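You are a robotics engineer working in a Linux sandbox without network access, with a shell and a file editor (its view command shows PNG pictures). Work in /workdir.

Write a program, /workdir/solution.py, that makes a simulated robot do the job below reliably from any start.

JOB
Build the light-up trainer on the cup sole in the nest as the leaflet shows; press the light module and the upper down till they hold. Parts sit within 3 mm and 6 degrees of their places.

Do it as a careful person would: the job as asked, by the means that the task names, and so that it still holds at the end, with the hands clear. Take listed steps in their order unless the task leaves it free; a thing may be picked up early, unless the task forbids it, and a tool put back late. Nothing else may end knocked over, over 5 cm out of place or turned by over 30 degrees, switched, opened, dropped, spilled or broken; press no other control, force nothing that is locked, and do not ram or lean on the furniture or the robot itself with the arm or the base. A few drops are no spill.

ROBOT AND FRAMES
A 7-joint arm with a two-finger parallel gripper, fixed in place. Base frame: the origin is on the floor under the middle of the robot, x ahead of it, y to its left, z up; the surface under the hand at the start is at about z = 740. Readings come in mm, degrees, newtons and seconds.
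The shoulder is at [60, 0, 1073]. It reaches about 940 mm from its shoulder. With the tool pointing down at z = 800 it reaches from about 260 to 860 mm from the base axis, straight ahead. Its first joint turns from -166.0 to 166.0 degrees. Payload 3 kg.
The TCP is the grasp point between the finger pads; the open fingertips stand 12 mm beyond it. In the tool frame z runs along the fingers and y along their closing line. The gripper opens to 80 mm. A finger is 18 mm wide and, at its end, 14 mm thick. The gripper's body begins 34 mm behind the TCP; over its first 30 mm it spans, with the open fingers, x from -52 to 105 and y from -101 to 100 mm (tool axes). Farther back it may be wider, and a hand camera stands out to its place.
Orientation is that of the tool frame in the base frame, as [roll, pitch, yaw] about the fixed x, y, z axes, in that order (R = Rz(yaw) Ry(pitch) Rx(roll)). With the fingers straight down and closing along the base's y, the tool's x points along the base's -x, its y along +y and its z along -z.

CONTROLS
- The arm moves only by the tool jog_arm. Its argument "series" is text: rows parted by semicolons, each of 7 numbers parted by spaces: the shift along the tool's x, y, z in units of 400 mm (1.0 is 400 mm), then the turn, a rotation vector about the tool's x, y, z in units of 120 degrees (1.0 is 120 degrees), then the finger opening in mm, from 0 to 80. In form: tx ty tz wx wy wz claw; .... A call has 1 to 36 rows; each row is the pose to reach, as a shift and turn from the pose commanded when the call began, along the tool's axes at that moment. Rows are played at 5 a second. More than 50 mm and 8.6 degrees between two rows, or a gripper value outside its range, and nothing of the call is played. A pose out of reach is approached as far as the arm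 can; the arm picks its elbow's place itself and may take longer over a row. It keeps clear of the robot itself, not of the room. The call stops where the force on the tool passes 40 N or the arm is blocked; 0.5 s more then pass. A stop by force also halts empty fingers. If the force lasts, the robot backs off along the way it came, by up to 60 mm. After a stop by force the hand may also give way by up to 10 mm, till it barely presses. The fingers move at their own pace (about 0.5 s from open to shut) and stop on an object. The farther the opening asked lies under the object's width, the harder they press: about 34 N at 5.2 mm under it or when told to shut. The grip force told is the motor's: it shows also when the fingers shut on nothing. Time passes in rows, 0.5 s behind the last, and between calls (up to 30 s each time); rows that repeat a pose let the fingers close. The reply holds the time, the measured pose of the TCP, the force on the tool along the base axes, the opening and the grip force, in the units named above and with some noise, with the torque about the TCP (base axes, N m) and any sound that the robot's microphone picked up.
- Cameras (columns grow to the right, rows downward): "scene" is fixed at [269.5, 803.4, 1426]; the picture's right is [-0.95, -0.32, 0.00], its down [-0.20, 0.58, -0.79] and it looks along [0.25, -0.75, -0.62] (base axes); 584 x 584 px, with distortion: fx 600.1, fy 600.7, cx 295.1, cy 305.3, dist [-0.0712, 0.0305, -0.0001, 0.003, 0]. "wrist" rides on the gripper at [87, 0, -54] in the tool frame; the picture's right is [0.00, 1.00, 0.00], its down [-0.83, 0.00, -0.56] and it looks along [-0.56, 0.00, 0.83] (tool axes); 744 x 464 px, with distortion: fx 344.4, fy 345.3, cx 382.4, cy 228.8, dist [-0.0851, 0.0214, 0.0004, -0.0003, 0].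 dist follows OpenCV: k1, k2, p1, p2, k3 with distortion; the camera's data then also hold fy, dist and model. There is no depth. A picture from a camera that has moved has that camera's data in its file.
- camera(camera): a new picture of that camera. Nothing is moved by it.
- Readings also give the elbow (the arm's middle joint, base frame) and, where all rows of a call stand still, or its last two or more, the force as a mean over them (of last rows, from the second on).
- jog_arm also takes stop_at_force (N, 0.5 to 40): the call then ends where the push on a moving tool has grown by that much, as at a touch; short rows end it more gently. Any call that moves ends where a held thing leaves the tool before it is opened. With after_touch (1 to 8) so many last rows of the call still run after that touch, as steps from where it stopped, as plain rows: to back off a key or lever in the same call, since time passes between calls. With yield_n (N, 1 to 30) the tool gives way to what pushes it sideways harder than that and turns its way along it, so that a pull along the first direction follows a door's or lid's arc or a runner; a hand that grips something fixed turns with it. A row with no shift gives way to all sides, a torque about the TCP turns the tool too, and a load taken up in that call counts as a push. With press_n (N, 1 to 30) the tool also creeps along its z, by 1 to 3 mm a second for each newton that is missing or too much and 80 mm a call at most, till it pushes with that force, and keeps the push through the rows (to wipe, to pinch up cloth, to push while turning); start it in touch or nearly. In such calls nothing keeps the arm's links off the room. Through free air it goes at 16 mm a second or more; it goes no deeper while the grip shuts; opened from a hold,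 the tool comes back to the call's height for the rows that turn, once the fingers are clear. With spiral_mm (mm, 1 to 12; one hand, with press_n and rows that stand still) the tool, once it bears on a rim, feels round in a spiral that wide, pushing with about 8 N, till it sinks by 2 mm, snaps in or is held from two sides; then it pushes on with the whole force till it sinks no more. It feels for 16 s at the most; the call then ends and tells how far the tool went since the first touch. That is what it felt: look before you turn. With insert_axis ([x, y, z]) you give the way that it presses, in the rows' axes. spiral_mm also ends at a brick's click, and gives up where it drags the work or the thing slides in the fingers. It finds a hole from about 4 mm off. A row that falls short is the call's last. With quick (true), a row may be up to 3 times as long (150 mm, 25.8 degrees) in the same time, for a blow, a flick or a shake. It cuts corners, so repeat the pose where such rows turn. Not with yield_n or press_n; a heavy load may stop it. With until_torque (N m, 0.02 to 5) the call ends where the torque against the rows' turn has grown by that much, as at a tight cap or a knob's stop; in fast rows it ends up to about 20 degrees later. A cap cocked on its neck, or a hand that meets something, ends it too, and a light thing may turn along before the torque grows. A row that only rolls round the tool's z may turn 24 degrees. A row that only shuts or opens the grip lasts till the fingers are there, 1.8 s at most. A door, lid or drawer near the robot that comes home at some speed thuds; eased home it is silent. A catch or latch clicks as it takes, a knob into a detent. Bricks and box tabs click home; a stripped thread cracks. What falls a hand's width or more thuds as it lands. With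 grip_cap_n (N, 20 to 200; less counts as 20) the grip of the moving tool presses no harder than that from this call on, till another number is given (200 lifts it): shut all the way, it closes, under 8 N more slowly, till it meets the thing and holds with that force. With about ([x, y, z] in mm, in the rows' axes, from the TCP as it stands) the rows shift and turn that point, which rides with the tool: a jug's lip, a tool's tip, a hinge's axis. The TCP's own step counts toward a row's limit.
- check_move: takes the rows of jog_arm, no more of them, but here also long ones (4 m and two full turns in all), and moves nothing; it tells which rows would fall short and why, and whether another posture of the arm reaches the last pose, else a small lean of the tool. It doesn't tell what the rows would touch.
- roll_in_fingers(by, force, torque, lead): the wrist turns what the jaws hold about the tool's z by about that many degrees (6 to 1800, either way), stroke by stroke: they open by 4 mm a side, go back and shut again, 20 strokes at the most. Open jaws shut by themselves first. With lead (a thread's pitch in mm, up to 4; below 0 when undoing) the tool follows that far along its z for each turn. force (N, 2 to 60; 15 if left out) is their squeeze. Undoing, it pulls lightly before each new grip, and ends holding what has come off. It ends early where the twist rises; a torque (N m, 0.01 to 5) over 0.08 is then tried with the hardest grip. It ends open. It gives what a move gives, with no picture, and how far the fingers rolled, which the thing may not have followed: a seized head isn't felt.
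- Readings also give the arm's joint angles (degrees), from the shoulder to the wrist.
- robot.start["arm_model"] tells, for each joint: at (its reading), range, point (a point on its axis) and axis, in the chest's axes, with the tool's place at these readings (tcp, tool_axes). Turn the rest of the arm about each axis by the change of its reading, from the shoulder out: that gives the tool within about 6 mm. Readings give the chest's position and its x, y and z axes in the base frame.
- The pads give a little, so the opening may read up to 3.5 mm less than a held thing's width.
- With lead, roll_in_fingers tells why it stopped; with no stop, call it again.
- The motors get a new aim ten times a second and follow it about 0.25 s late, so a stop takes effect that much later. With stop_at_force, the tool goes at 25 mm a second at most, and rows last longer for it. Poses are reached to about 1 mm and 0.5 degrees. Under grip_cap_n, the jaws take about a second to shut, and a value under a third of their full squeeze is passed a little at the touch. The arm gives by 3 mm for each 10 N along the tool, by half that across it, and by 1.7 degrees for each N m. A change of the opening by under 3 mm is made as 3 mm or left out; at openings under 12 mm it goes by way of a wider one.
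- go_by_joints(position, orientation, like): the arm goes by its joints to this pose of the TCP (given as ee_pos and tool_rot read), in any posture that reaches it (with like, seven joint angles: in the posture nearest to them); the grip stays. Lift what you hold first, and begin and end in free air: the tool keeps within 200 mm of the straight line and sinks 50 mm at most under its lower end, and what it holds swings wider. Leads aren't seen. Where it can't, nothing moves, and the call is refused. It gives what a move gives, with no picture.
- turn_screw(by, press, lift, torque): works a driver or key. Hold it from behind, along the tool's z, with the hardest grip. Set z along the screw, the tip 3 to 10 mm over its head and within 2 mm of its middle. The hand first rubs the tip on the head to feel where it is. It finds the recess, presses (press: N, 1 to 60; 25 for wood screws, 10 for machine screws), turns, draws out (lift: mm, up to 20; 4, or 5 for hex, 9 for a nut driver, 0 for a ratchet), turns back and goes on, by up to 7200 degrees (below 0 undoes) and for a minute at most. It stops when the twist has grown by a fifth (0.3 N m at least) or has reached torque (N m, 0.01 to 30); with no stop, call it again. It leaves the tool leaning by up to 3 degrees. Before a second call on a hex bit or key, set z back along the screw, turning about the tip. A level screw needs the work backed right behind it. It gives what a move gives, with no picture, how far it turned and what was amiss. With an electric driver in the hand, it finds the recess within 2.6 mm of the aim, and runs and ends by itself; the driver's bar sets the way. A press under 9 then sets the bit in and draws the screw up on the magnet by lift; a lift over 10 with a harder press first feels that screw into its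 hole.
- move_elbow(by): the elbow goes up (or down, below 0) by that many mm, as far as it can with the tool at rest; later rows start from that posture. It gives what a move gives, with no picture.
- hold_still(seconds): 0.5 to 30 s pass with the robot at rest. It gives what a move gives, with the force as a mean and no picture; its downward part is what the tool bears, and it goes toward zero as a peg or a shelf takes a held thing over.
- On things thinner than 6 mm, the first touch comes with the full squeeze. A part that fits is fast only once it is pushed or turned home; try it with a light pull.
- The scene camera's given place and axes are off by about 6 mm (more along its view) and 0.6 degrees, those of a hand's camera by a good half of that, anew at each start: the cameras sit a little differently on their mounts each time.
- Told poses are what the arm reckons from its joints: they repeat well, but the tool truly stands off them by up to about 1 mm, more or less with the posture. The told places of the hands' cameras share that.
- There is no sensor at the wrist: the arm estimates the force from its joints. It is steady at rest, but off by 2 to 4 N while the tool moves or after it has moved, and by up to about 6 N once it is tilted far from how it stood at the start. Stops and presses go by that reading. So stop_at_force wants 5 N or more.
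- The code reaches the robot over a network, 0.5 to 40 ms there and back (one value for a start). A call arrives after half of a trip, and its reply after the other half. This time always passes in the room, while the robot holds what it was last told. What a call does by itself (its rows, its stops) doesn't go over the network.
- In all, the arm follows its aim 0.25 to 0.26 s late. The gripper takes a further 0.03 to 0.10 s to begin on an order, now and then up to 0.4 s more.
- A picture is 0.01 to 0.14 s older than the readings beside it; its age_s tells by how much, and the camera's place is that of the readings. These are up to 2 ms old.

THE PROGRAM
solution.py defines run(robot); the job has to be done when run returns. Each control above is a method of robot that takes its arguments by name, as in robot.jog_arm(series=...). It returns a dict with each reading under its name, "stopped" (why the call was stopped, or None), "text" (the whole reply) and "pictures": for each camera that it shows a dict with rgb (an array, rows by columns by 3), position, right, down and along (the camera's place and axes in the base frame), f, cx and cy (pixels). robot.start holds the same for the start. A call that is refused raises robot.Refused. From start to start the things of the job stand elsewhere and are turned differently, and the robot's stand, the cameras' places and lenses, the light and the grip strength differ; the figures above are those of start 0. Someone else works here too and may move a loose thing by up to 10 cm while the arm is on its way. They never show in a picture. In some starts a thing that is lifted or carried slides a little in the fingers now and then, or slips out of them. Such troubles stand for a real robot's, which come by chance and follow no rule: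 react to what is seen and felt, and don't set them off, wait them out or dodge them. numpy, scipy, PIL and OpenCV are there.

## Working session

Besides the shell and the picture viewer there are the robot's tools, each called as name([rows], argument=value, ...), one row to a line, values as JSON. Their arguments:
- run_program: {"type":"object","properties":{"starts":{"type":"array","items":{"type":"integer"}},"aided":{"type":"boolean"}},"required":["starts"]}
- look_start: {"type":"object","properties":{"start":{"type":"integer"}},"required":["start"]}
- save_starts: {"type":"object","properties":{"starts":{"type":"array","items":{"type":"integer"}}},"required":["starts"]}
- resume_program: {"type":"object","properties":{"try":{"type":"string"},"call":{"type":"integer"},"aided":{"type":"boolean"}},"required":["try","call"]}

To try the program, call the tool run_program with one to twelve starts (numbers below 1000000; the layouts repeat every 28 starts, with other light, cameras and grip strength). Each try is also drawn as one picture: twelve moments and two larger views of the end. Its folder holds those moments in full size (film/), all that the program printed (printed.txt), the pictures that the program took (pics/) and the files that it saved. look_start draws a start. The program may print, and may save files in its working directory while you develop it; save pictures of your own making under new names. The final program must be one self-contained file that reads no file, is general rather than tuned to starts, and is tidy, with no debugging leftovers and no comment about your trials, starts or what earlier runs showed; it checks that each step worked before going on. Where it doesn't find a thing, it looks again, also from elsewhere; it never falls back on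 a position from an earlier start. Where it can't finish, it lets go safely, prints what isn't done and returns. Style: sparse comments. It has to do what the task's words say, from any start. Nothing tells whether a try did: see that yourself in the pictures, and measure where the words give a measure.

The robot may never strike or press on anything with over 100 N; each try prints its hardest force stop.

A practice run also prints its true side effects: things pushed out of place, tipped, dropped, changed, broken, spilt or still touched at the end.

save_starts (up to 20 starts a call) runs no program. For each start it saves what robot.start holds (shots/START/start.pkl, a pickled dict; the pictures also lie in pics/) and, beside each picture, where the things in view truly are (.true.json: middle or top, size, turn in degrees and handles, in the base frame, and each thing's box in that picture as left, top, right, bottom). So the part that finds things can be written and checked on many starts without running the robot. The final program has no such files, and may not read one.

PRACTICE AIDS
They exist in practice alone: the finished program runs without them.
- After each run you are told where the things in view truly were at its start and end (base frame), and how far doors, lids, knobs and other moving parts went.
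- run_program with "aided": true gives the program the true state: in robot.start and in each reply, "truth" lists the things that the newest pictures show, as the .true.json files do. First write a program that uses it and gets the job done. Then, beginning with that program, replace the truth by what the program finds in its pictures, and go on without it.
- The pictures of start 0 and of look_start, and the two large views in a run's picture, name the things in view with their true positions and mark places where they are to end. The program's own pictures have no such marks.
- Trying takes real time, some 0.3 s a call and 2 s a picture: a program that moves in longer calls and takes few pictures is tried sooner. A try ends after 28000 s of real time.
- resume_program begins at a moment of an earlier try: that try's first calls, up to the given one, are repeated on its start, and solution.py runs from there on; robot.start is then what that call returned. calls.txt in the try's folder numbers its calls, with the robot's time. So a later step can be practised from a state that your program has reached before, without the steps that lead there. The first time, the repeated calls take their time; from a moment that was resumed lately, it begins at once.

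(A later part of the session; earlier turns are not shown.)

```bash
cd /workdir; cat dev/src/20_vision.py
```

```text
# ---------------------------------------------------------------- pictures

def fill(canvas, uv, value=1):
    cv2.fillPoly(canvas, [np.int32(np.clip(uv, -3e4, 3e4) * 16)], value, shift=4)


def hull(uv):
    return cv2.convexHull(np.float32(uv), returnPoints=False)[:, 0]


def dilate(mask, r):
    return cv2.dilate(np.uint8(mask), cv2.getStructuringElement(cv2.MORPH_ELLIPSE, (2 * r + 1,) * 2)) > 0


def inside(outline, points):
    """Signed distance of each point to an outline, positive inside."""
    o = np.float32(outline)
    return np.array([cv2.pointPolygonTest(o, (float(x), float(y)), True) for x, y in np.atleast_2d(points)[:, :2]])


def told_pose(pic):
    return Pose(pic['position'], Rotation.from_matrix(vec(pic['right'], pic['down'], pic['along']).T).as_matrix())


class View:
    """One picture, white-balanced so that the bench top is 1."""

    def __init__(self, reply, camera='wrist', mount=Pose(), ahead=0.0):
        self.pic = pic = reply['pictures'][camera]
        self.told = told_pose(pic)
        self.eye = self.told @ mount
        self.tool = back(self.told, ahead) @ CAMERA.inv
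        self.focal = vec(pic['f'], pic.get('fy', pic['f']))
        self.centre = vec(pic['cx'], pic['cy'])
        self.dist = vec(*pic.get('dist', [0] * 5))
        rgb = np.float32(pic['rgb'])
        self.shape = rgb.shape[:2]
        some = rgb[::4, ::4].reshape(-1, 3)
        level = some.mean(1)
        pale = (np.ptp(some, axis=1) < 0.22 * level) & (level >= np.percentile(level, 40))
        white = np.median(some[pale] if pale.sum() > 200 else some, 0)
        self.rgb = cv2.GaussianBlur(rgb / np.float32(white), (0, 0), 0.7)
        self.grey = self.rgb.mean(2)
        self.hue, self.sat, _ = cv2.split(cv2.cvtColor(self.rgb, cv2.COLOR_RGB2HSV))
        self.coloured, self.likeness = cache(self.coloured), cache(self.likeness)
        self.hidden = np.zeros(self.shape, bool)
        if camera == 'wrist':
            self.hidden = dilate(self.cover([self.tool(h) for h in finger_hulls(reply['width'])]),
                                 3 if mount.p.any() else 14)

    def project(self, points, eye=None):
        eye = eye or self.eye
        c = (np.atleast_2d(points) - eye.p) @ eye.R
        depth = np.maximum(c[:, 2], np.hypot(c[:, 0], c[:, 1]) / 2.2 + 1e-6)
        x, y = c[:, 0] / depth, c[:, 1] / depth
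        k1, k2, p1, p2, k3 = self.dist
        r = x * x + y * y
        return np.c_[x * k + 2 * p1 * x * y + p2 * (r + 2 * x * x),
                     y * k + p1 * (r + 2 * y * y) + 2 * p2 * x * y] * self.focal + self.centre

    def rays(self, uv):
        n = (np.atleast_2d(uv) - self.centre) / self.focal
        n = cv2.undistortPoints(n.reshape(-1, 1, 2), np.eye(3), self.dist).reshape(-1, 2)
        return lift(n, 1.0) @ self.eye.R.T

    def on_level(self, uv, z):
        d = self.rays(uv)
        return self.eye.p + d * ((z - self.eye.p[2]) / np.minimum(d[:, 2], -1e-3))[:, None]

    def sees(self, uv, margin=2):
        ok = np.all((uv >= margin) & (uv < vec(*self.shape[::-1]) - 1 - margin), 1)
        k = np.int32(np.round(uv[ok]))
        ok[ok] = ~self.hidden[k[:, 1], k[:, 0]]
        return ok

    def cover(self, solids):
        """The pixels that these convex solids take up."""
        canvas = np.zeros(self.shape, np.uint8)
        for points in solids:
            uv = self.project(points)
            fill(canvas, uv[hull(uv)])
        return canvas > 0

    def without(self, solids, margin=3):
        """This view with what the solids take up left out."""
        view = copy(self)
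        view.hidden = self.hidden | dilate(self.cover(solids), margin)
        return view

    def from_above(self, image, frame, half, mm):
        """The image laid onto the xy plane of a frame; NaN where it isn't seen."""
        x, y = np.meshgrid(*[np.arange(-round(h / mm), round(h / mm) + 1) * mm for h in half])
        uv = np.float32(self.project(frame(lift(np.c_[x.ravel(), y.ravel()], 0.0)))).reshape(*x.shape, 2)
        image = np.where(self.hidden, np.float32(np.nan), np.float32(image))
        return cv2.remap(image, uv, None, cv2.INTER_LINEAR, borderValue=np.nan)

    def coloured(self, colour):
        if colour == DARK:
            return (self.grey < 0.42) & (self.sat < 0.4)
        if colour == PALE:
            return (self.grey > 0.55) & (self.sat < 0.3)
        low, high, least = colour
        return ((self.hue - low) % 360 < high - low) & (self.sat > least) & (self.grey > 0.1)

    def likeness(self, colour):
        """An image that falls off at the outline of a thing of this colour."""
        if colour in (DARK, PALE):
            return np.minimum(self.grey, 0.9) * (1 if colour == PALE else -1)
        middle, half = (colour[0] + colour[1]) / 2, (colour[1] - colour[0]) / 2
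        return self.sat * np.clip(1.6 - abs(wrap(self.hue - middle)) / (half + 22), 0, 1)

    def edges(self, image, uv, normal, reach, least):
        """The steepest fall of the image along each normal."""
        t = np.arange(-reach - 1, reach + 1.01, 0.25)
        at = uv[:, None] + normal[:, None] * t[:, None]
        profile = map_coordinates(image, [at[..., 1], at[..., 0]], order=1, mode='nearest')
        fall, t = profile[:, :-8] - profile[:, 8:], t[4:-4]
        k, top = fall.argmax(1), fall.max(1)
        weight = np.maximum(fall - 0.6 * top[:, None], 0) * (abs(t - t[k, None]) < 2)
        found = uv + normal * ((weight * t).sum(1) / (weight.sum(1) + 1e-9))[:, None]
        return found, (k > 0) & (k < len(t) - 1) & (top > least) & self.sees(found) & self.sees(uv)


def solve(misfit, x, scale, spread, rounds=4):
    """Robust Gauss-Newton. Residuals are weighed against `scale`, and x is drawn to 0 against `spread`."""
    x = np.array(x, float)
    stiff = np.ones(len(x)) / np.square(spread)
    for _ in range(rounds):
        r = misfit(x)
        J = np.array([(misfit(x + step) - r) / 0.01 for step in 0.01 * np.eye(len(x))])
        Jw = J / (scale ** 2 + r * r / 2)
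        x -= np.linalg.solve(Jw @ J.T + np.diag(stiff), Jw @ r + stiff * x)
    return x


# ---------------------------------------------------------------- the nest and its pockets

def nest_candidates(view):
    """Rough poses of dark frames with a pale inside and a pale surround, best first."""
    mm, half = 5.0, 1100
    grey = view.from_above(view.grey, flat(0, 0, TABLE + FLOOR, 0), (half, half), mm)
    seen = np.isfinite(grey)
    dark = np.where(seen, np.clip((0.66 - np.nan_to_num(grey)) / 0.16, 0, 1), 0.4).astype(np.float32)
    best, turned = np.full(dark.shape, -9.0), np.zeros(dark.shape)
    for yaw in range(0, 180, 6):
        kernel = np.zeros((81, 81), np.float32)
        for outline, zone in ((rounded(350, 200, 40), 1), (rounded(310, 160, 20), 0), (rounded(264, 128, 6), 2),
                              (rounded(232, 92, 40), 0), (rounded(190, 60, 28), 3)):
            fill(kernel, outline @ rz(yaw)[:2, :2].T / mm + 40, zone)
        kernel = sum(w * (kernel == zone) / np.sum(kernel == zone) for zone, w in ((1, -0.8), (2, 1), (3, -0.6)))
        score = cv2.filter2D(dark, -1, np.float32(kernel))
        turned[score > best] = yaw
        best = np.maximum(best, score)
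    found = []
    while len(found) < 3 and best.max() > 0.12:
        row, col = np.unravel_index(best.argmax(), best.shape)
        found.append((best.max(), flat(col * mm - half, row * mm - half, TABLE + FLOOR, turned[row, col])))
        cv2.circle(best, (int(col), int(row)), 24, -9, -1)
    return found


def match_pockets(view, rough):
    """The pose near a rough one, either way round, at which the pattern of pockets fits best."""
    pattern = np.ones((61, 201), np.float32)
    for pocket in POCKETS:
        fill(pattern, pocket.outline + (100, 30), 0)
    pattern = cv2.GaussianBlur(pattern, (0, 0), 0.8)
    best = (-1, rough)
    for yaw in np.r_[-14:15:2, 166:195:2]:
        frame = rough @ flat(0, 0, 0, yaw)
        grey = np.nan_to_num(view.from_above(view.grey, frame, (145, 75), 1.0), nan=0.6)
        score = cv2.matchTemplate(grey, pattern, cv2.TM_CCOEFF_NORMED)
        row, col = np.unravel_index(score.argmax(), score.shape)
        if score.max() > best[0]:
            best = (score.max(), frame @ flat(col - 45, row - 45, 0, 0))
    return best


def pocket_edges(view, eye, sole, pockets, reach):
    """Model points on the rims of empty pockets, where they show in the picture, and the normals there."""
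    points, side = map(np.vstack, zip(*[along(p.outline, 2.5) for p in pockets]))
    points = lift(points, 0.0)
    uv = view.project(sole(points), eye)
    tangent = unit(view.project(sole(points + lift(side, 0.0)), eye) - uv)
    normal = np.c_[-tangent[:, 1], tangent[:, 0]]
    found, ok = view.edges(-view.grey, uv, normal, reach, 0.045)
    sight = sole.inv(eye.p) - points
    clear = inside(WALL, points + sight * (RIM + 1) / sight[:, 2:]) > 0
    ok &= clear
    return points[ok], found[ok], normal[ok]


def calibrate(views, sole):
    """The hand camera's offset on its mount and the sole's pose, from views all round."""
    def unpack(x):
        return Pose(x[:3], turn(x[3:6])), sole.moved(np.r_[x[6:9], 0, 0, x[9]])

    def misfit(x):
        mount, pose = unpack(x)
        return np.concatenate([np.sum((v.project(pose(P), v.told @ mount) - uv) * n, 1)
                               for v, (P, uv, n) in zip(views, seen)])

    x = np.zeros(10)
    rough = [match_pockets(v, sole)[1] for v in views]
    seen = [pocket_edges(v, v.eye, pose, POCKETS, 5) for v, pose in zip(views, rough)]
    for reach, scale in ((4, 3.0), (2.5, 0.8), (2, 0.4), (2, 0.4)):
        x = solve(misfit, x, scale, (1, 1, 1, 0.15, 0.15, 0.15, 20, 20, 0.2, 5), 6)
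        error = np.median(abs(misfit(x)))
        mount, pose = unpack(x)
        seen = [pocket_edges(v, v.told @ mount, pose, POCKETS, reach) for v in views]
    return mount, pose, error


def track_sole(view, sole, pockets):
    """The sole has a little play in the nest: its pose as the rims of these empty pockets show it."""
    def misfit(x):
        return np.sum((view.project(sole.moved(x @ ON_LEVEL)(P)) - uv) * n, 1)

    x = np.zeros(3)
    for reach in (6, 3, 2):
        P, uv, n = pocket_edges(view, view.eye, sole.moved(x @ ON_LEVEL), pockets, reach)
        if len(P) < 15:
            return sole
        x = solve(misfit, x, reach / 5, (0.7, 0.7, 0.15))
    log('track', x, len(P), round(np.median(abs(misfit(x))), 2))  #D
    return sole.moved(x @ ON_LEVEL) if np.median(abs(misfit(x))) < 0.5 else sole


# ---------------------------------------------------------------- parts

class Part:
    def __init__(self, kind, pose, score=1.0):
        self.kind, self.pose, self.score = kind, pose, score
        self.solid, self.middle = kind.solid.at(pose), pose(kind.middle)
        self.upright = pose.tilt < 8
        gap, cosine = (3, 0.99) if kind.small else (8, 0.95 if kind is UPPER else 0.99)
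        self.on_bench = abs(self.solid.low[2] - TABLE) < gap and any(
            self.alike(rest.R[2], pose.R[2]) > cosine for rest in kind.rests)

    def alike(self, a, b):
        """The cosine between two directions in the part's frame, allowing for its symmetry."""
        if not self.kind.period:
            a, b = [vec(np.hypot(*d[:2]), d[2]) for d in (a, b)]
        return abs(a) @ abs(b) if self.kind.small else a @ b

    def sits_at(self, seat):
        off, (x, y, z) = seat.inv @ self.pose, seat.inv(self.middle) - self.kind.middle
        askew = abs(wrap(off.yaw, self.kind.period)) if self.kind.period else 0
        return np.hypot(x, y) < 4.5 and abs(z) < 4.5 and off.tilt < (20 if self.kind.small else 5) and askew < 6


def outline_edges(view, patch, pose, reach):
    """Points on a patch's outline, the edges found near them, the normals there, and how many were in sight."""
    uv = view.project(pose(patch.points))
    a = hull(uv)
    b = np.roll(a, -1)
    s = np.r_[0, np.cumsum(np.linalg.norm(uv[b] - uv[a], axis=1))]
    at = (np.linspace(0, 1, int(np.clip(s[-1] / 2, 24, 160)), endpoint=False) + 0.001) * s[-1]
    k = np.searchsorted(s, at) - 1
    a, b = a[k], b[k]
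    points = patch.points[a] + (patch.points[b] - patch.points[a]) * ((at - s[k]) / (s[k + 1] - s[k]))[:, None]
    tangent = unit(uv[b] - uv[a])
    normal = np.c_[tangent[:, 1], -tangent[:, 0]]
    start = view.project(pose(points))
    found, ok = view.edges(view.likeness(patch.colour), start, normal, reach, 0.1)
    return points[ok], found[ok], normal[ok], max(view.sees(start).sum(), 0.4 * len(ok))


def fit(views, kind, pose, free, reaches, spread=30.0):
    """Moves a pose along the free directions till the part's outlines lie on edges; also gives the share that do."""
    def misfit(x):
        moved = pose.moved(x @ free)
        return np.concatenate([np.sum((v.project(moved(P)) - uv) * n, 1) for v, P, uv, n, _ in seen])

    x, share = np.zeros(len(free)), 0.0
    for reach in reaches:
        now = pose.moved(x @ free)
        seen = [(v, *outline_edges(v, patch, now, reach))
                for v in views for patch in kind.patches if patch.shows(now, v.eye)]
        if sum(len(s[1]) for s in seen) < 10:
            return pose, 0.0
        x = solve(misfit, x, max(0.4, reach / 4), spread, 3)
        share = np.sum(abs(misfit(x)) < (0.8 if kind.small else 2)) / sum(s[-1] for s in seen)
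    return pose.moved(x @ free), share


def filled(view, kind, pose):
    """How much of a part's patches has the right colour at this pose, and how much of them is in sight."""
    right, shown = [], []
    for patch in kind.patches:
        if patch.shows(pose, view.eye):
            uv = view.project(pose(patch.samples))
            seen = view.sees(uv)
            col, row = np.int32(np.round(uv[seen])).T
            right.append(view.coloured(patch.colour)[row, col].sum() / len(uv))
            shown.append(seen.mean())
    return sum(right) / max(sum(shown), 1e-9), np.mean(shown)


def overlap(view, blob, points):
    """Intersection over union of a convex solid's outline with a blob of pixels."""
    uv = view.project(points)
    low = np.int32(np.floor(uv.min(0))) - 1
    size = np.int32(np.ceil(uv.max(0))) + 2 - low
    canvas = np.zeros(size[::-1], np.uint8)
    fill(canvas, (uv[hull(uv)] - uv.mean(0)) * (1 - 1.0 / size.mean()) + uv.mean(0) - low)
    shown = view.sees(np.argwhere(canvas)[:, ::-1] + low, 0).sum()
    k = blob - low
    k = k[np.all((k >= 0) & (k < size), 1)]
    both = canvas[k[:, 1], k[:, 0]].sum()
    return both / (shown + len(blob) - both + 1e-9)


def resting(kind, rest, yaw, point, place):
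    """The pose of a part that rests on the bench with one of its points over a place."""
    pose = flat(0, 0, TABLE, yaw) @ rest
    return pose + (place - pose(point)) * (1, 1, 0)


def disc_side(view, pose):
    """A pose of the light module, turned over if its pale disc shows that to be needed."""
    over = pose @ Pose(HEIGHT * UP, rx(180))
    facing, away = (pose, over) if pose.inv(view.eye.p)[2] > HEIGHT / 2 else (over, pose)
    col, row = view.project(facing(lift(disc(4, 8), HEIGHT))).T
    return facing if np.mean(map_coordinates(view.grey, [row, col], order=1, mode='nearest')) > 0.42 else away


def fit_small(view, kind, blob):
    """The resting pose of a small part that best explains a blob of pixels."""
    tries = []
    for n, rest in enumerate(kind.rests):
        place = view.on_level(blob.mean(0), TABLE + rest(kind.middle)[2])[0]
        span = kind.period or (180 if n else 1)
        poses = [resting(kind, rest, yaw, kind.middle, place) for yaw in range(0, span, 10)]
        fits = np.array([overlap(view, blob, p(kind.points)) for p in poses])
        peaks = [k for k in np.argsort(-fits) if fits[k] >= max(fits[k - 1], fits[(k + 1) % len(fits)])]
        tries += [(fits[k], poses[k]) for k in peaks[:2]]
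    parts = []
    for first, pose in tries:
        if first >= max(0.4, max(t[0] for t in tries) - 0.15):
            pose, share = fit([view], kind, disc_side(view, pose) if kind is MODULE else pose, ON_LEVEL, (5, 3, 2))
            score = (overlap(view, blob, pose(kind.points)) + share) / 2
            parts.append(Part(kind, pose, score - (0.06 if pose.tilt > 8 else 0)))
    return max(parts, key=lambda p: p.score, default=None)


def fit_large(view, kind, contour):
    """The resting pose of the midsole or the upper whose first patch best explains a contour."""
    anchor = kind.patches[0].middle if kind is UPPER else kind.middle
    tries = []
    for rest in kind.rests:
        ring = view.on_level(contour, TABLE + rest(anchor)[2])
        place = vec(*cv2.minAreaRect(np.float32(ring[:, :2]))[0], 0)
        tries += [resting(kind, rest, yaw, anchor, place) for yaw in range(0, 360, 8)]
    right, shown = vec(*[filled(view, kind, pose) for pose in tries]).T
    parts = []
    for k in {*np.argsort(-right * shown ** 0.3)[:3], *np.argsort(-right * shown ** 1.5)[:3]}:
        pose, share = fit([view], kind, tries[k], ON_LEVEL, (14, 8, 5, 3))
        right, shown = filled(view, kind, pose)
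        parts.append(Part(kind, pose, (right + min(1, share / 0.7)) / 2 * shown ** 0.3))
    return max(parts, key=lambda p: p.score)


def find_parts(view, kind, allowed):
    """All parts of a kind that rest on the bench, at places that allowed(point) accepts."""
    patch = kind.patches[0]
    mask = cv2.morphologyEx(np.uint8(view.coloured(patch.colour) & ~view.hidden), cv2.MORPH_CLOSE, np.ones((3, 3)))
    parts = []
    for contour in cv2.findContours(mask, cv2.RETR_EXTERNAL, cv2.CHAIN_APPROX_SIMPLE)[0]:
        at = view.on_level(contour[:, 0].mean(0), TABLE + 8)[0]
        if cv2.contourArea(contour) < 25 or not allowed(at):
            continue
        canvas = np.zeros(view.shape, np.uint8)
        cv2.drawContours(canvas, [cv2.convexHull(contour) if kind is MODULE else contour], 0, 1, -1)
        blob = np.argwhere(canvas & ~view.hidden)[:, ::-1]
        uv = view.project(patch.points - patch.middle + at)
        size = len(blob) / cv2.contourArea(np.float32(uv[hull(uv)]))
        if not kind.small:
            parts += [fit_large(view, kind, contour[:, 0])] if size > (2 if kind is MIDSOLE else 0.1) else []
        elif 0.25 < size < 3.5:
            found = [fit_small(view, kind, blob)]
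            if size > 1.2 and (not found[0] or found[0].score < 0.6):
                spread = blob - blob.mean(0)
                side = spread @ np.linalg.eigh(spread.T @ spread)[1][:, 1] > 0
                found = [fit_small(view, kind, blob[half]) for half in (side, ~side)]
            parts += found
    return [p for p in parts if p and p.score > (0.5 if kind.small else 0.6)]


def blobs(view, kind):
    """The pixels of each area that has a kind's main colour and is not too large for it."""
    mask = np.uint8(view.coloured(kind.patches[0].colour) & ~view.hidden)
    _, labels, stats, _ = cv2.connectedComponentsWithStats(cv2.morphologyEx(mask, cv2.MORPH_OPEN, np.ones((3, 3))))
    span = 2.6 * kind.radius * view.focal[0] / (view.eye.p[2] - TABLE - 60)
    return [np.argwhere(labels == k)[:, ::-1] for k in range(1, len(stats))
            if stats[k, 4] > 40 and stats[k, 2:4].max() < span]


def find_leaflet(view, rough):
    """The leaflet, somewhere near a rough pose, or None."""
    poses = [resting(LEAFLET, Pose(), rough.yaw + off, cone.middle, view.on_level(blob.mean(0), TABLE + cone.middle[2])[0])
             for blob, cone, off in product(blobs(view, LEAFLET), LEAFLET.patches[:3], range(-20, 21, 2))]
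    poses = [pose for pose in poses if pose.gap(rough)[0] < 250]
    if poses:
        pose = max(poses, key=lambda p: np.prod(filled(view, LEAFLET, p)))
        pose, share = fit([view], LEAFLET, pose, ON_LEVEL, (8, 5, 3))
        log('leaflet', rough.inv @ pose, np.round([*filled(view, LEAFLET, pose), share], 2))  #D
        if np.prod(filled(view, LEAFLET, pose)) > 0.5 and share > 0.5:
            return Part(LEAFLET, pose)
    return None


def crossing(views, pixels):
    """The point nearest to the rays through these pixels, and its distance from the first."""
    rays = [unit(view.rays(uv)[0]) for view, uv in zip(views, pixels)]
    across = [np.eye(3) - np.outer(d, d) for d in rays]
    point = np.linalg.solve(sum(across), sum(A @ view.eye.p for A, view in zip(across, views)))
    return point, np.linalg.norm(across[0] @ (point - views[0].eye.p))


def fit_anyhow(sightings, kind, place):
    """A part in any attitude that explains a blob in each of several views, by a narrowing random search."""
    def project(view, points, R, p):
        return view.project((points @ R.transpose(0, 2, 1) + p[:, None]).reshape(-1, 3)).reshape(len(p), -1, 2)

    def merit(R, p):
        total = 0
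        for view, extents, distance in zip(views, outlines, distances):
            scale = view.focal[0] / np.linalg.norm(place - view.eye.p) * kind.radius / 8
            uv = project(view, kind.main, R, p)
            short = np.maximum(extents - (uv @ compass).max(1), 0)
            beyond = map_coordinates(distance, uv.T[::-1], order=1).T
            total -= np.log1p(np.square(short / scale)).mean(1) + np.log1p(np.square(beyond / scale)).mean(1)
            for mark in kind.marks:
                col, row = project(view, mark.samples, R, p).T
                hit = map_coordinates(np.uint8(view.coloured(mark.colour)), [row, col], order=0).mean(0)
                facing = np.sum(unit(view.eye.p - p - R @ mark.middle) * (R @ mark.faces), 1) > 0.3
                total += facing * (hit - 0.5)
        return total

    compass, rng, views = disc(1, 16).T, np.random.default_rng(0), [view for view, _ in sightings]
    outlines, distances = [(blob @ compass).max(0) + 0.5 for _, blob in sightings], []
    for view, blob in sightings:
        other = np.uint8(~view.hidden)
        other[blob[:, 1], blob[:, 0]] = 0
        distances.append(cv2.distanceTransform(other, cv2.DIST_L2, 3))
    R = Rotation.from_quat(rng.normal(size=(4000, 4))).as_matrix()
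    R = R[R[:, 2, 2] > (0.6 if kind is MIDSOLE else -0.5 if kind is UPPER else -1)]
    at = np.tile(place, (len(R), 1))
    anchor = (kind.main.min(0) + kind.main.max(0)) / 2
    for step in 0.8 ** np.arange(16):
        best = np.repeat(np.argsort(-merit(R, at - R @ anchor))[:40], 12)
        shake = step * rng.normal(size=(len(best), 6)) * (np.arange(len(best)) % 12 > 0)[:, None]
        R, at = turn(9 * shake[:, :3]) @ R[best], at[best] + shake[:, 3:] * kind.radius / 9
    over = kind.small and kind is not MODULE and R[0, 2, 2] < 0
    pose = Pose(at[0], R[0] @ rx(180 if over else 0)) @ Pose(-anchor)
    pose, share = fit(views, kind, pose, np.eye(6), (3, 2, 2) if kind.small else (10, 6, 4, 3), 3)
    score = (np.mean([filled(view, kind, pose)[0] for view in views]) + share) / 2
    # A part's foot is lost in shadow, so it seems a little high.
    return Part(kind, pose - UP * kind.small, score)


def likely_places(seen, kind, allowed):
    """Where blobs of two views meet, those of the largest blobs first."""
    places = []
    for (a, these), (b, those) in combinations(seen, 2):
        for one, other in product(these, those):
            place, miss = crossing((a, b), (one.mean(0), other.mean(0)))
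            if miss < kind.radius / 4 and -8 < place[2] - TABLE < (100 if kind.small else 170) and allowed(place):
                places.append((min(len(one), len(other)), place))
    return [place for _, place in sorted(places, key=lambda p: -p[0])]


def find_by_disc(views, allowed):
    """The light module as its pale disc shows it, or None; its dark body hardly stands out against the nest."""
    def contrast(pose):
        rings = [pose(lift(grown(along(MODULE.outline, 2)[0], by), HEIGHT)) for by in (-1.2, 1.2)]
        grey = [[map_coordinates(v.grey, v.project(ring).T[::-1], order=1) for ring in rings] for v in views]
        return np.minimum(abs(np.diff(grey, axis=1)), 0.15).mean()

    for place in likely_places([(view, blobs(view, DISC)) for view in views], DISC, allowed):
        pose, share = fit(views, DISC, Pose(place), np.eye(6)[:5], (5, 3, 2, 2), 10)
        log('disc', pose, share)  #D
        if share > 0.5:
            return Part(MODULE, max([pose @ flat(0, 0, -HEIGHT, yaw) for yaw in range(0, 180, 3)], key=contrast))
    return None


def find_stray(views, kind, allowed):
    """The part of this kind that shows best in views from several sides, however it lies, or None."""
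    seen, parts = [(view, blobs(view, kind)) for view in views], []
    for place in likely_places(seen, kind, allowed):
        if len(parts) < 4 and all(np.linalg.norm(place - part.middle) > kind.radius for part in parts):
            sightings = []
            for view, found in seen:
                reach = kind.radius * view.focal[0] / np.linalg.norm(place - view.eye.p)
                near = [blob for blob in found if np.linalg.norm(blob.mean(0) - view.project(place)) < reach]
                sightings += [(view, np.vstack(near))] if near else []
            parts.append(fit_anyhow(sightings, kind, place))
    log('strays', [(p.pose, round(p.score, 2)) for p in parts])  #D
    return max([p for p in parts if p.score > 0.55 and allowed(p.middle)], key=lambda p: p.score, default=None)
```

```bash
cd /workdir; cat dev/src/30_arm.py dev/src/40_bench.py dev/src/50_grips.py; cat dev/exp/dbg.py dev/exp/resume.py dev/exp/x.py dev/exp/drop.py dev/sub.py
```

```text
# ---------------------------------------------------------------- the arm

TIP = vec(0, 0, 12)
HAND = [Solid(p) for p in (np.vstack([box(-22, 22, -101, 101, -34, -34), box(-32, 32, -103, 103, -105, -65)]),
                           box(-53, -25, -18, 18, -80, -37),
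                           np.vstack([box(97, 97, -16, 16, -43, -43), box(76, 110, -16, 16, -80, -58)]),
                           box(-42, 42, -92, 104, -145, -100),
                           slab(disc(52, 8), -265, -100))]
SHANK = np.vstack([box(-9, 9, 9, 14, -1, -1), box(-10.5, 10.5, 12, 26, -34, -19)])
BALL = Solid(66 * np.vstack([lift(disc(0.72, 6), -0.75), lift(disc(1.08, 8), 0.0), lift(disc(0.72, 6), 0.75), UP, -UP]))


class Mishap(Exception):
    """A step went wrong and may be tried again."""


@cache
def finger_solids(width):
    """The pads with the gap between them, and the shanks."""
    half = width / 2 + 14
    return [Solid(box(-9, 9, -half, half, -6, 12))] + [Solid((SHANK + (0, width / 2, 0)) * (1, s, 1)) for s in (1, -1)]


def fingers(pose, width):
    return [piece.at(pose) for piece in finger_solids(round(width, 1))]


def pointing(at, yaw, lean=0.0):
    """A tool pose with the fingers down, or leaning about their closing line; the camera is on the -x side."""
    return Pose(at, rz(yaw) @ DOWN @ ry(lean))


def line(a, b, step=40.0, swing=8.0):
    """Poses from a, exclusive, to b."""
    d, w = b.p - a.p, rotvec(b.R @ a.R.T)
    n = int(np.ceil(max(np.linalg.norm(d) / step, np.linalg.norm(w) / swing, 1e-6)))
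    return [a.moved(np.r_[d, w] * k / n) for k in range(1, n + 1)]


def usual_angles(polar):
    bearing, radius, _, yaw = polar[:4]
    return vec(bearing, 0.14 * (radius - 330), 0, 150 - 0.13 * (radius - 200), 0, 50, -yaw)


class Arm:
    def __init__(self, robot):
        self.robot, self.mount, self.bias = robot, Pose(), np.zeros(3)
        model = robot.start['arm_model']
        chest = vec(*robot.start['chest position'])
        self.zero, self.limits = vec(*model['at']), vec(*model['range'])
        self.pivots, self.axes = vec(*model['point']) + chest, unit(vec(*model['axis']))
        self.tcp = Pose(chest + model['tcp'], Rotation.from_matrix(vec(*model['tool_axes']).T).as_matrix())
        self.shoulder = self.pivots[0]
        self.snaps, self.holding, self.let_go_at = 0, False, None
        self.evidence = np.c_[np.diag([0.3, 0.3, 0.3, 0.001]), np.zeros(4)]
        self.read(robot.start)
        self.aim, self.claw = self.pose, min(self.width, 80.0)
        self.compare(robot.start['pictures']['wrist'])

    def read(self, reply):
        self.last = reply
        self.pose = Pose(self.bias + reply['ee_pos'], Rotation.from_euler('xyz', reply['tool_rot'], True).as_matrix())
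        self.width = reply['width']
        self.snaps += any('heard' in row and 'snap' in row for row in reply['text'].splitlines())

    def compare(self, pic):
        """Fits the bias of the tool's readings, and how far the camera's told place lies ahead along its view."""
        A = np.c_[np.eye(3), pic['along']]
        self.evidence += A.T @ np.c_[A, (told_pose(pic) @ CAMERA.inv).p - self.last['ee_pos']]
        *bias, ahead = np.linalg.solve(self.evidence[:, :4], self.evidence[:, 4])
        self.pose, self.aim = self.pose + (bias - self.bias), self.aim + (bias - self.bias)
        self.bias = vec(*bias)
        return ahead

    def look(self):
        reply = {**self.last, **self.robot.camera(camera='wrist')}
        return View(reply, 'wrist', self.mount, self.compare(reply['pictures']['wrist']))

    # Kinematics

    def polar(self, pose):
        """Bearing, radius and height about the shoulder, then the tool's yaw and lean relative to the bearing."""
        d = pose.p - self.shoulder
        R = rz(-heading(d)) @ pose.R @ DOWN
        axis = np.cross(UP, R[:, 2])
        lean = axis * np.degrees(np.arccos(np.clip(R[2, 2], -1, 1))) / (np.linalg.norm(axis) + 1e-12)
        yaw = wrap(heading((turn(-lean) @ R)[:, 0]) - 45) + 45
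        return vec(heading(d), np.hypot(d[0], d[1]), pose.p[2], yaw, lean[0], lean[1])

    def unpolar(self, c):
        return flat(*self.shoulder[:2], 0, c[0]) @ Pose((c[1], 0, c[2]), turn([c[4], c[5], 0]) @ rz(c[3]) @ DOWN)

    def effort(self, a, b):
        """Degrees that the wrist has to turn between two poses."""
        return np.linalg.norm((self.polar(a) - self.polar(b))[3:])

    def within_limits(self, q, spare):
        return np.all((q > self.limits[:, 0] + spare) & (q < self.limits[:, 1] - spare))

    def posture(self, pose, spare=7.0):
        """The places of the joints with the elbow up, or None where the pose is out of reach."""
        polar = self.polar(pose)
        q, free = usual_angles(polar), [0, 1, 3, 4, 5, 6]
        for _ in range(14):
            T, places, axes = Pose(), [], []
            for pivot, axis, R in zip(self.pivots, self.axes, turn(self.axes * (q - self.zero)[:, None])):
                places.append(T(pivot))
                axes.append(T.R @ axis)
                T = T @ Pose(pivot - R @ pivot, R)
            T = T @ self.tcp
            error = np.r_[pose.p - T.p, 4 * rotvec(pose.R @ T.R.T)]
            if np.linalg.norm(error) < 1:
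                # The wrist turns over where a hand that leans sideways comes into line with the forearm.
                steady = q[3] > 25 + spare and (q[5] > 6 + spare or abs(polar[4]) < 2)
                return places if steady and self.within_limits(q, spare) else None
            J = np.c_[np.radians(np.cross(axes, T.p - vec(*places))), 4 * vec(*axes)][free]
            step = np.linalg.solve(J @ J.T + 0.01 * np.eye(6), J @ error)
            q[free] += step * min(1, 30 / abs(step).max())
        return None

    def room(self, pose, width, obstacles, enough, least=0.0, spare=7.0):
        """The clearance of fingers, hand and forearm at a pose, up to `enough`; negative where it is under `least`."""
        room = min(clearance(fingers(pose, width), obstacles, enough),
                   clearance([piece.at(pose) for piece in HAND], obstacles, enough + 4) - 4)
        joints = self.posture(pose, spare) if room >= least else None
        if joints:
            forearm = [BALL.at(Pose(p)) for p in np.linspace(joints[3], joints[4], 6)]
            room = min(room, clearance(forearm, obstacles, enough))
        return room if joints and room >= least else -1.0

    def arc(self, a, b, step):
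        """Poses from a, exclusive, to b, swinging about the shoulder and inside the last joint's range."""
        a, d = self.polar(a), self.polar(b) - self.polar(a)
        way = np.linalg.norm([np.radians(d[0]) * (a[1] + max(d[1], 0)), d[1], d[2]])
        swing = np.hypot(d[0] + d[3], np.hypot(d[4], d[5])) + 0.5 * min(abs(d[0]), np.hypot(d[4], d[5]))
        n = int(np.ceil(max(way / step, swing / (step / 5.5), 1e-6)))
        return [self.unpolar(a + d * k / n) for k in range(1, n + 1)]

    # Motion

    def play(self, poses, **options):
        """Runs through the poses; true where it was stopped on the way."""
        for k in range(0, len(poses), 36):
            steps = [self.aim.inv @ pose for pose in poses[k:k + 36]]
            series = '; '.join('%.6f %.6f %.6f %.6f %.6f %.6f %.2f' % (*s.p / 400, *rotvec(s.R) / 120, self.claw)
                               for s in steps)
            self.read(self.robot.jog_arm(series=series, **options))
            self.aim = poses[k:k + 36][-1]
            off, askew = self.aim.gap(self.pose)
            if self.last['stopped'] or off > 2.5 or askew > 1.2 or 'press_n' in options:
                self.aim = self.pose
            if self.holding and self.width < self.claw + 2:
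                self.holding, self.let_go_at = False, self.pose.p
                raise Mishap('the part left the fingers')
            if self.last['stopped']:
                return True
            if 'out of reach' in self.last['text'] and (off > 4 or askew > 2):
                raise Mishap('a pose was out of reach')
        return False

    def go(self, poses):
        if self.play(poses + poses[-1:]):
            raise Mishap('the arm was stopped: ' + self.last['stopped'])

    def move(self, pose, step=25.0):
        self.go(line(self.aim, pose, step, step / 5))

    def settle(self, pose, within=0.35):
        """Goes to a pose nearby, aiming off by what the readings show to be left."""
        self.move(pose, 10)
        for _ in range(5):
            error = np.r_[self.pose.p - pose.p, rotvec(self.pose.R @ pose.R.T)]
            if np.linalg.norm(error[:3]) < within and abs(error[5]) < within:
                break
            aim = self.aim.moved(-0.6 * error)
            self.go([aim + 2.5 * UP, aim])

    def touch(self, pose, force=6.0, step=1.5):
        """Goes slowly toward a pose; true if it is stopped twice at one place on the way."""
        for _ in range(5):
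            before = self.pose
            if not self.play(line(self.aim, pose, step, 2) + [pose], stop_at_force=force):
                return False
            if self.pose.gap(before)[0] < 0.7:
                break
        return True

    def press(self, force):
        self.play([self.aim] * 6, press_n=force)

    def open(self, width):
        if self.holding:
            self.let_go_at = self.pose.p
        self.holding, self.claw = False, float(np.clip(width, 0, 80))
        self.play([self.aim] * 2)

    def grip(self, width, doubt):
        """Shuts the fingers on something of about this width; true if that is what they find."""
        self.open(width - doubt - 9)
        self.play([self.aim] * 2)
        self.holding = self.claw + 2 < self.width < width + doubt + 1.5 and self.last['gripper_force'] > 10
        return self.holding

    def unwind(self):
        """Brings a wrist that has turned over, or is at a joint's end, back to its usual posture high over the bench."""
        q = vec(*self.last['joint angles'])
        if abs(q[4]) > 120 or not self.within_limits(q, 1.5):
            for _ in range(12):
                with suppress(Mishap):
                    self.move(self.aim + UP * np.clip(1000 - self.aim.p[2], 0, 25))
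            c = vec(self.polar(self.pose)[0], 480, 1040, 45, 0, 0)
            log('unwind', q, self.pose)  #D
            goal = self.unpolar(c)
            self.read(self.robot.go_by_joints(position=goal.p.tolist(), orientation=[180.0, 0.0, float(goal.yaw)],
                                              like=usual_angles(c).tolist()))
            self.aim = self.pose

    def raise_elbow(self):
        if abs(self.last['joint angles'][2]) > 15:
            self.read(self.robot.move_elbow(by=300))
            self.aim = self.pose


# ---------------------------------------------------------------- the bench
# Its frame: origin on the top under the sole, x along the bench, y away from the robot.

WORK_AREA = rounded(1160, 720, 10) + (-25, -20)
LEAFLET_ZONE = Solid(np.vstack([box(-290, 290, 165, 440, 0, 0), box(-290, 290, 315, 440, 270, 270)]))
SURROUNDINGS = [Solid(box(-1500, 1500, -1500, 1500, -200, -1.5)), Solid(box(-1500, 1500, 410, 900, 0, 1200)),
                Solid(box(580, 1500, -300, 410, 0, 50))]


class Bench:
    """What is known to stand where."""

    def __init__(self, sole, shoulder):
        self.sole, self.shoulder = sole, shoulder
        self.frame = flat(*sole.p[:2], TABLE, sole.yaw + (180 if sole.inv(shoulder)[1] > 0 else 0))
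        self.nest, self.walls, self.cup = [s.at(sole) for s in NEST], [s.at(sole) for s in WALLS], CUP.at(sole)
        self.fixed = [solid.at(self.frame) for solid in SURROUNDINGS] + self.nest
        self.leaflet = LEAFLET_ZONE.at(self.frame)
        self.loose, self.fitted = [], []

    def obstacles(self, but=None):
        """The cup counts as filled, except when a part is to be fetched from it."""
        cup = self.walls if but and not but.on_bench else [self.cup]
        return self.fixed + [self.leaflet] + cup + [part.solid for part in self.loose + self.fitted if part is not but]

    def within(self, point):
        return inside(WORK_AREA, self.frame.inv(point))[0] > 0

    def may_hold(self, point):
        """Whether a stray part can be there; what seems to lie deep in the cup is an empty pocket."""
        return self.within(point) and (inside(WALL, self.sole.inv(point))[0] < 0 or self.sole.inv(point)[2] > -1)

    def unblocked(self, view, kind, on_bench=True):
        """The view without what may hide a part of this kind or be taken for one."""
        if kind is UPPER:
            return view
        solids = [self.leaflet.points] + [part.solid.points for part in self.loose if part.kind is UPPER]
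        if on_bench:
            solids += [solid.points for solid in (*self.nest, self.cup)]
        else:
            solids += [part.solid.points for part in self.loose if part.kind is kind and part.on_bench]
            solids += [part.solid.points for part in self.fitted if part.kind is kind]
            if kind.small:
                sight = unit(self.sole.inv(view.eye.p) - lift(WALL, 0.0))
                solids += [wall.points for wall, s, n in zip(self.walls, sight, OUTWARD) if s[:2] @ n > -0.08]
        clear = view.without(solids)
        if kind is MODULE:
            plate = dilate(view.cover([self.nest[1].points]), 3) & ~view.cover([self.sole(lift(WALL, RIM))])
            clear.hidden |= plate & (view.grey < 0.55)
        return clear

    def update(self, view, kinds=KINDS, distance=480):
        """Takes in what a picture shows of the parts on the bench; gives those that it found."""
        def near(point):
            return np.linalg.norm(point - view.eye.p) < distance and self.within(point)

        found = []
        for kind in kinds:
            clear = self.unblocked(view, kind)
            new = find_parts(clear, kind, near)
            if not kind.small:
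                new = [part for part in new if part.score > 0.78 or clearance([part.solid], [self.leaflet]) > 0]
                new = sorted(new, key=lambda part: part.score)[-1:]
            for old in [part for part in self.loose if part.kind is kind]:
                twins = [part for part in new if np.linalg.norm(part.middle - old.middle) < (14 if kind.small else 200)]
                right, shown = filled(clear, kind, old.pose)
                if twins and distance > 400 and twins[0].score < old.score and right > 0.6:
                    new.remove(twins[0])
                elif twins or (near(old.middle) and shown > 0.6 and right < 0.25):
                    self.loose.remove(old)
            self.loose += new
            found += new
        return found

    def spots(self, kind, near, obstacles):
        """Places of open bench in easy reach, nearest first; if possible with room for the hand at any turn."""
        places = self.frame(vec(*[(x, y, 0) for x in range(-460, 381, 30) for y in range(-300, 121, 30)]))
        places = places[np.argsort(np.linalg.norm(places - near, axis=1))]
        reach = np.linalg.norm((places - self.shoulder)[:, :2], axis=1)
        edge = inside(WORK_AREA, self.frame.inv(places))
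        for space, hand in ((65, 120), (50, 50)) if kind.small else ((135, 135), (110, 110), (60, 60)):
            zone = [Solid(slab(disc(space, 12), 2, 50)), Solid(slab(disc(hand, 12), 55, 200))]
            free = [p for p in places[(reach > 400) & (reach < 690) & (edge > space)]
                    if clearance([solid.at(Pose(p)) for solid in zone], obstacles, 1) > 0]
            if len(free) > 3:
                break
        return free


# ---------------------------------------------------------------- grips

BITE = 3.8
WAIST = vec(-3, 0.2)
LEANS = (0, 15, -15, 28, -28, 38, -38, 44, 50)


class Grip:
    """The tool's pose in a part's frame, the part's width between the fingers, and the doubt about that width."""

    def __init__(self, pose, width, doubt=0.0):
        self.pose, self.width, self.doubt = pose, width, doubt


def both_ways(pose, width, doubt=0.0):
    """A grip with the camera on either side."""
    return [Grip(pose @ flat(0, 0, 0, side), width, doubt) for side in (0, 180)]


def pocket_grips(pocket):
    """Only the top edge is taken, so that the part is in its pocket before the fingertips meet its neighbours."""
    tool = pointing(TIP + (*pocket.off, HEIGHT - BITE), pocket.yaw)
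    return both_ways(tool, np.ptp(tool.inv(pocket.kind.points)[:, 1]))


def waist_grips(lean=0.0, shift=0.0):
    tips = pointing((*WAIST + (shift, 0), 1.5 + 9 * abs(np.sin(np.radians(lean)))), 0, lean)
    return both_ways(back(tips, TIP[2]), 40.6, 5)


def cone_grips(lean=0.0, skew=0.0):
    """The last's cone is taken lengthwise."""
    return both_ways(Pose((*CONE, UPPER_HEIGHT - 1), rz(skew) @ rx(-lean) @ rz(90) @ DOWN), 63.0)


def vamp_grips(part):
    """Grips between the sole and the vamp of an upper that lies on its side, the deepest and squarest first."""
    side, grips = np.sign(part.pose.R[2, 1]), []
    for x, lean, roll in product((40, 55, 70), (0, 15, 30, -10, 42, -25), (0, 10, 20, 30, 40)):
        height = np.interp(x, (40, 70), (56, 44))
        for grip in both_ways(Pose((x, 10 * side, height / 2), rx(-side * (90 + roll)) @ DOWN @ ry(lean)), 0):
            for by in range(-2, 22, 2):
                if clearance([piece.at(back(grip.pose, by)) for piece in HAND], [UPPER.body], 4) >= 4:
                    cost = by + roll / 2 + x / 10 + 2 * max(abs(lean - 10) - 20, 0)
                    grips.append((cost, Grip(back(grip.pose, by), height + 8, 12)))
                    break
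    return [grip for _, grip in sorted(grips, key=lambda g: g[0])]


def ways_to_move(part):
    """Grips on a part however it lies, each with the attitude to set it down in and a cost."""
    if part.kind is MIDSOLE:
        return [(grip, np.eye(3), abs(lean) + 2 * abs(shift))
                for lean in LEANS[:-2] for shift in (0, -8, -16) for grip in waist_grips(lean, shift)]
    if part.kind is UPPER:
        side = np.sign(part.pose.R[2, 1]) if part.pose.tilt > 45 else 0
        leans = side * vec(48, 55, 65, 78, 90, 102) if side else vec(0, 20, -20, 40, -40)
        # The upper's weight turns it a little further in the fingers.
        return [(grip, rx(7 * side), abs(lean) / 3 + abs(skew))
                for lean in leans for skew in (0, 10, -10, 20, -20) for grip in cone_grips(lean, skew)]
    return [move for yaw, cost in closing_lines(part) for loose in ((0,) if part.on_bench else (0, 150))
            for move in ways_across(part, yaw, cost + loose)]


def closing_lines(part):
    """Headings across a small part, each with a cost that grows where the jaws would not meet it squarely."""
    widths = np.ptp(part.solid.points[:, :2] @ disc(1, 180)[:90].T, axis=0)
    square = [k for k in range(90) if widths[k] <= min(widths[k - 6], widths[k - 1], widths[k - 89], widths[k - 84])]
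    slope = abs(np.roll(widths, 3) - np.roll(widths, -3))
    return [(2 * k, 0) for k in square] + [(2 * k, 60 * slope[k] + 60 * (widths[k] - widths.min() > 1))
                                           for k in range(0, 90, 9)]


def sides(part, yaw, within):
    """Points spread over the two sides of a part that jaws closing along this heading meet first."""
    reach, rng = part.solid.points @ rz(yaw)[:, 0], np.random.default_rng(0)
    corners = [part.solid.points[r > r.max() - within] for r in (reach, -reach)]
    return [rng.dirichlet(np.full(len(c), 1 / len(c)), 200) @ c for c in corners]


def ways_across(part, yaw, cost):
    """A part that is tipped is turned about the closing line, far enough to fall upright."""
    def tilt(R):
        return Pose(R=R).tilt if part.kind is MODULE else np.degrees(np.arccos(min(abs(R[2, 2]), 1)))

    R, moves, tipped = part.pose.R, [], part.on_bench and not part.upright
    faces, width = sides(part, yaw, 1 + min(cost / 30, 3 if part.on_bench else 5)), np.ptp(part.solid.points @ rz(yaw)[:, 0])
    doubt = max(0 if part.on_bench else 5, width - 8 if cost > 50 else 0)
    for side, lean, past, off in product((90, -90), LEANS, (3, -1, -4), (0, 6, -6)):
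        tool = pointing(part.middle, yaw + side, lean) @ Pose((off, 0, past - TIP[2]))
        tool += UP * max(0, part.solid.low[2] + 1.5 - min(f.low[2] for f in fingers(tool, 0)))
        bite = min(np.minimum(9 - abs(x), TIP[2] - z).max() for x, _, z in (tool.inv(face).T for face in faces))
        if bite < 1.8:
            continue
        grip, price = Grip(part.pose.inv @ tool, width, doubt), cost + abs(lean) + 2 * abs(off) + 10 * max(6 - bite, 0)
        moves.append((grip, R, price + 400 * tipped))
        for swing in (84, -84, 77, -77, 70, -70, 63, -63) if tipped else ():
            turned = turn(tool.R[:, 1] * swing) @ R
            if tilt(turned) < tilt(R) - abs(swing) + 3:
                moves.append((grip, turned, price + 5 * (90 - abs(swing))))
    return moves


import pickle, time as _time
np.set_printoptions(suppress=True, precision=2, linewidth=250, legacy='1.25')
_S = {'n': 0, 'arm': None, 'truth': None, 'calls': 0}
def log(*a):
    with open('log.txt', 'a') as f: _print('%5.0f p%d' % (_S['arm'].last['clock'], _S['n']), *a, file=f)
_print = print
def print(*a):
    log(*a); _print(*[str(x)[:90] for x in a])
def truth(job):
    if not _S['truth'] or not job.sole: return ''
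    return [(t['name'][:5], *job.sole.inv(t['centre']).round().astype(int).tolist(), int(wrap(t['yaw'] - job.sole.yaw)), t['tilt']) for t in _S['truth'] if np.linalg.norm(job.sole.inv(t['centre'])[:2] / (150, 75)) < 1 and (t['name'] == 'cup sole' or job.kind and t['name'] == job.kind.name)]
_init = Arm.__init__
def _new_init(self, robot):
    class Spy:
        start, Refused = robot.start, robot.Refused
        if 'wrist' not in start.get('pictures', {}): start = {**start, 'pictures': robot.camera(camera='wrist')['pictures']}
        def __getattr__(s, k): return getattr(robot, k)
        def jog_arm(s, **k):
            r = robot.jog_arm(**k)
            if r['stopped'] and ('stop_at_force' not in k or 'as much as was asked' not in r['stopped']): log('STOP', r['stopped'][:150], r['ee_pos'], r['ft_force'], list(k)[1:])
            return r
        def camera(s, **k):
            r = robot.camera(**k); _S['n'] += 1; _S['truth'] = r.get('truth')
            pickle.dump({**self.last, **r, 'mount': (self.mount.p, self.mount.R), 'state': _state()}, open('p%d.pkl' % _S['n'], 'wb')); return r
    _S['arm'] = self
    _init(self, Spy())
Arm.__init__ = _new_init
_job_init = Job.__init__
def _new_job_init(self, robot):
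    _S['job'] = self; self.bench = None
    _job_init(self, robot)
Job.__init__ = _new_job_init
def _state():
    j = _S['job']; b = j.bench
    f = lambda ps: [(p.kind.name, p.pose.p, p.pose.R, p.score) for p in ps]
    return b and dict(sole=(j.sole.p, j.sole.R), loose=f(b.loose), fitted=f(b.fitted), leaflet=b.leaflet.points, kind=j.kind and j.kind.name)


def restore(robot, path):
    job = Job(robot); r = pickle.load(open(path, 'rb')); st = r['state']; K = {k.name: k for k in KINDS}
    job.arm.mount = Pose(*r['mount']); job.sole = Pose(*st['sole']); job.bench = Bench(job.sole, job.arm.shoulder); job.bench.leaflet = Solid(st['leaflet'])
    job.bench.loose, job.bench.fitted = [[Part(K[k], Pose(p, R), sc) for k, p, R, sc in st[w]] for w in ('loose', 'fitted')]
    job.kind = K.get(st['kind'])
    return job
def go_on(job, first, last=99):
    steps = list(job.steps())[4 + first:5 + last]
    while steps and job.attempt(steps[0][1]): steps.pop(0)
    job.stand_clear(); print('left', len(steps))
def run(robot):
    job = restore(robot, '/workdir/runs/041_start25/p70.pkl'); job.arm.claw = 0.0
    real = job.recover
    def once(seat): job.recover = real; return True
    job.recover = once
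    go_on(job, 9, 9)


_bring = Job.bring
_dropped = set()
def _new_bring(self, seat, above, empty=()):
    goal = _bring(self, seat, above, empty)
    key = tuple(seat.p)
    if key not in _dropped and (self.kind.small or DROP_LARGE):
        _dropped.add(key)
        arm = self.arm
        rng = np.random.default_rng(int(abs(self.sole.p[0] * 100)) + len(_dropped) + SEED)
        mode = rng.integers(3)
        if mode == 0:      # on the way down
            at = arm.aim - UP * rng.uniform(0, 12)
            arm.move(at); poses = [at] * 3
        else:              # on the way in
            d = lift(disc(1, 36), 0.0)[rng.integers(36)]
            at = arm.aim + d * rng.uniform(5, 35)
            if mode == 1:
                arm.move(at); poses = [at] * 3
            else:
                arm.move(at + d * 60); poses = [at + d * 40, at + d * 20, at, at - d * 20]
        log('DROP', self.kind.name, 'mode', mode, self.sole.inv(at.p))
        arm.holding = False
        series = '; '.join('%.6f %.6f %.6f 0 0 0 %.2f' % (*(arm.aim.inv @ p).p / 400, arm.claw if mode == 2 and k < 1 else min(80, self.grip.width + 10)) for k, p in enumerate(poses))
        arm.read(arm.robot.jog_arm(series=series)); arm.aim = poses[-1] if not arm.last['stopped'] else arm.pose; arm.claw = min(80, self.grip.width + 10)
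        arm.let_go_at = arm.pose.p
        raise Mishap('test drop')
    return goal
Job.bring = _new_bring
DROP_LARGE, SEED = True, 101
def sub(p,*pairs):
    p='/workdir/dev/src/'+p; s=open(p).read()
    for a,b in pairs:
        assert s.count(a)==1,(p,a,s.count(a))
        s=s.replace(a,b)
    open(p,'w').write(s)
def between(p,a,b,new):
    p='/workdir/dev/src/'+p; s=open(p).read()
    i=s.index(a); j=s.index(b,i) if b else len(s)
    open(p,'w').write(s[:i]+new+s[j:])
```

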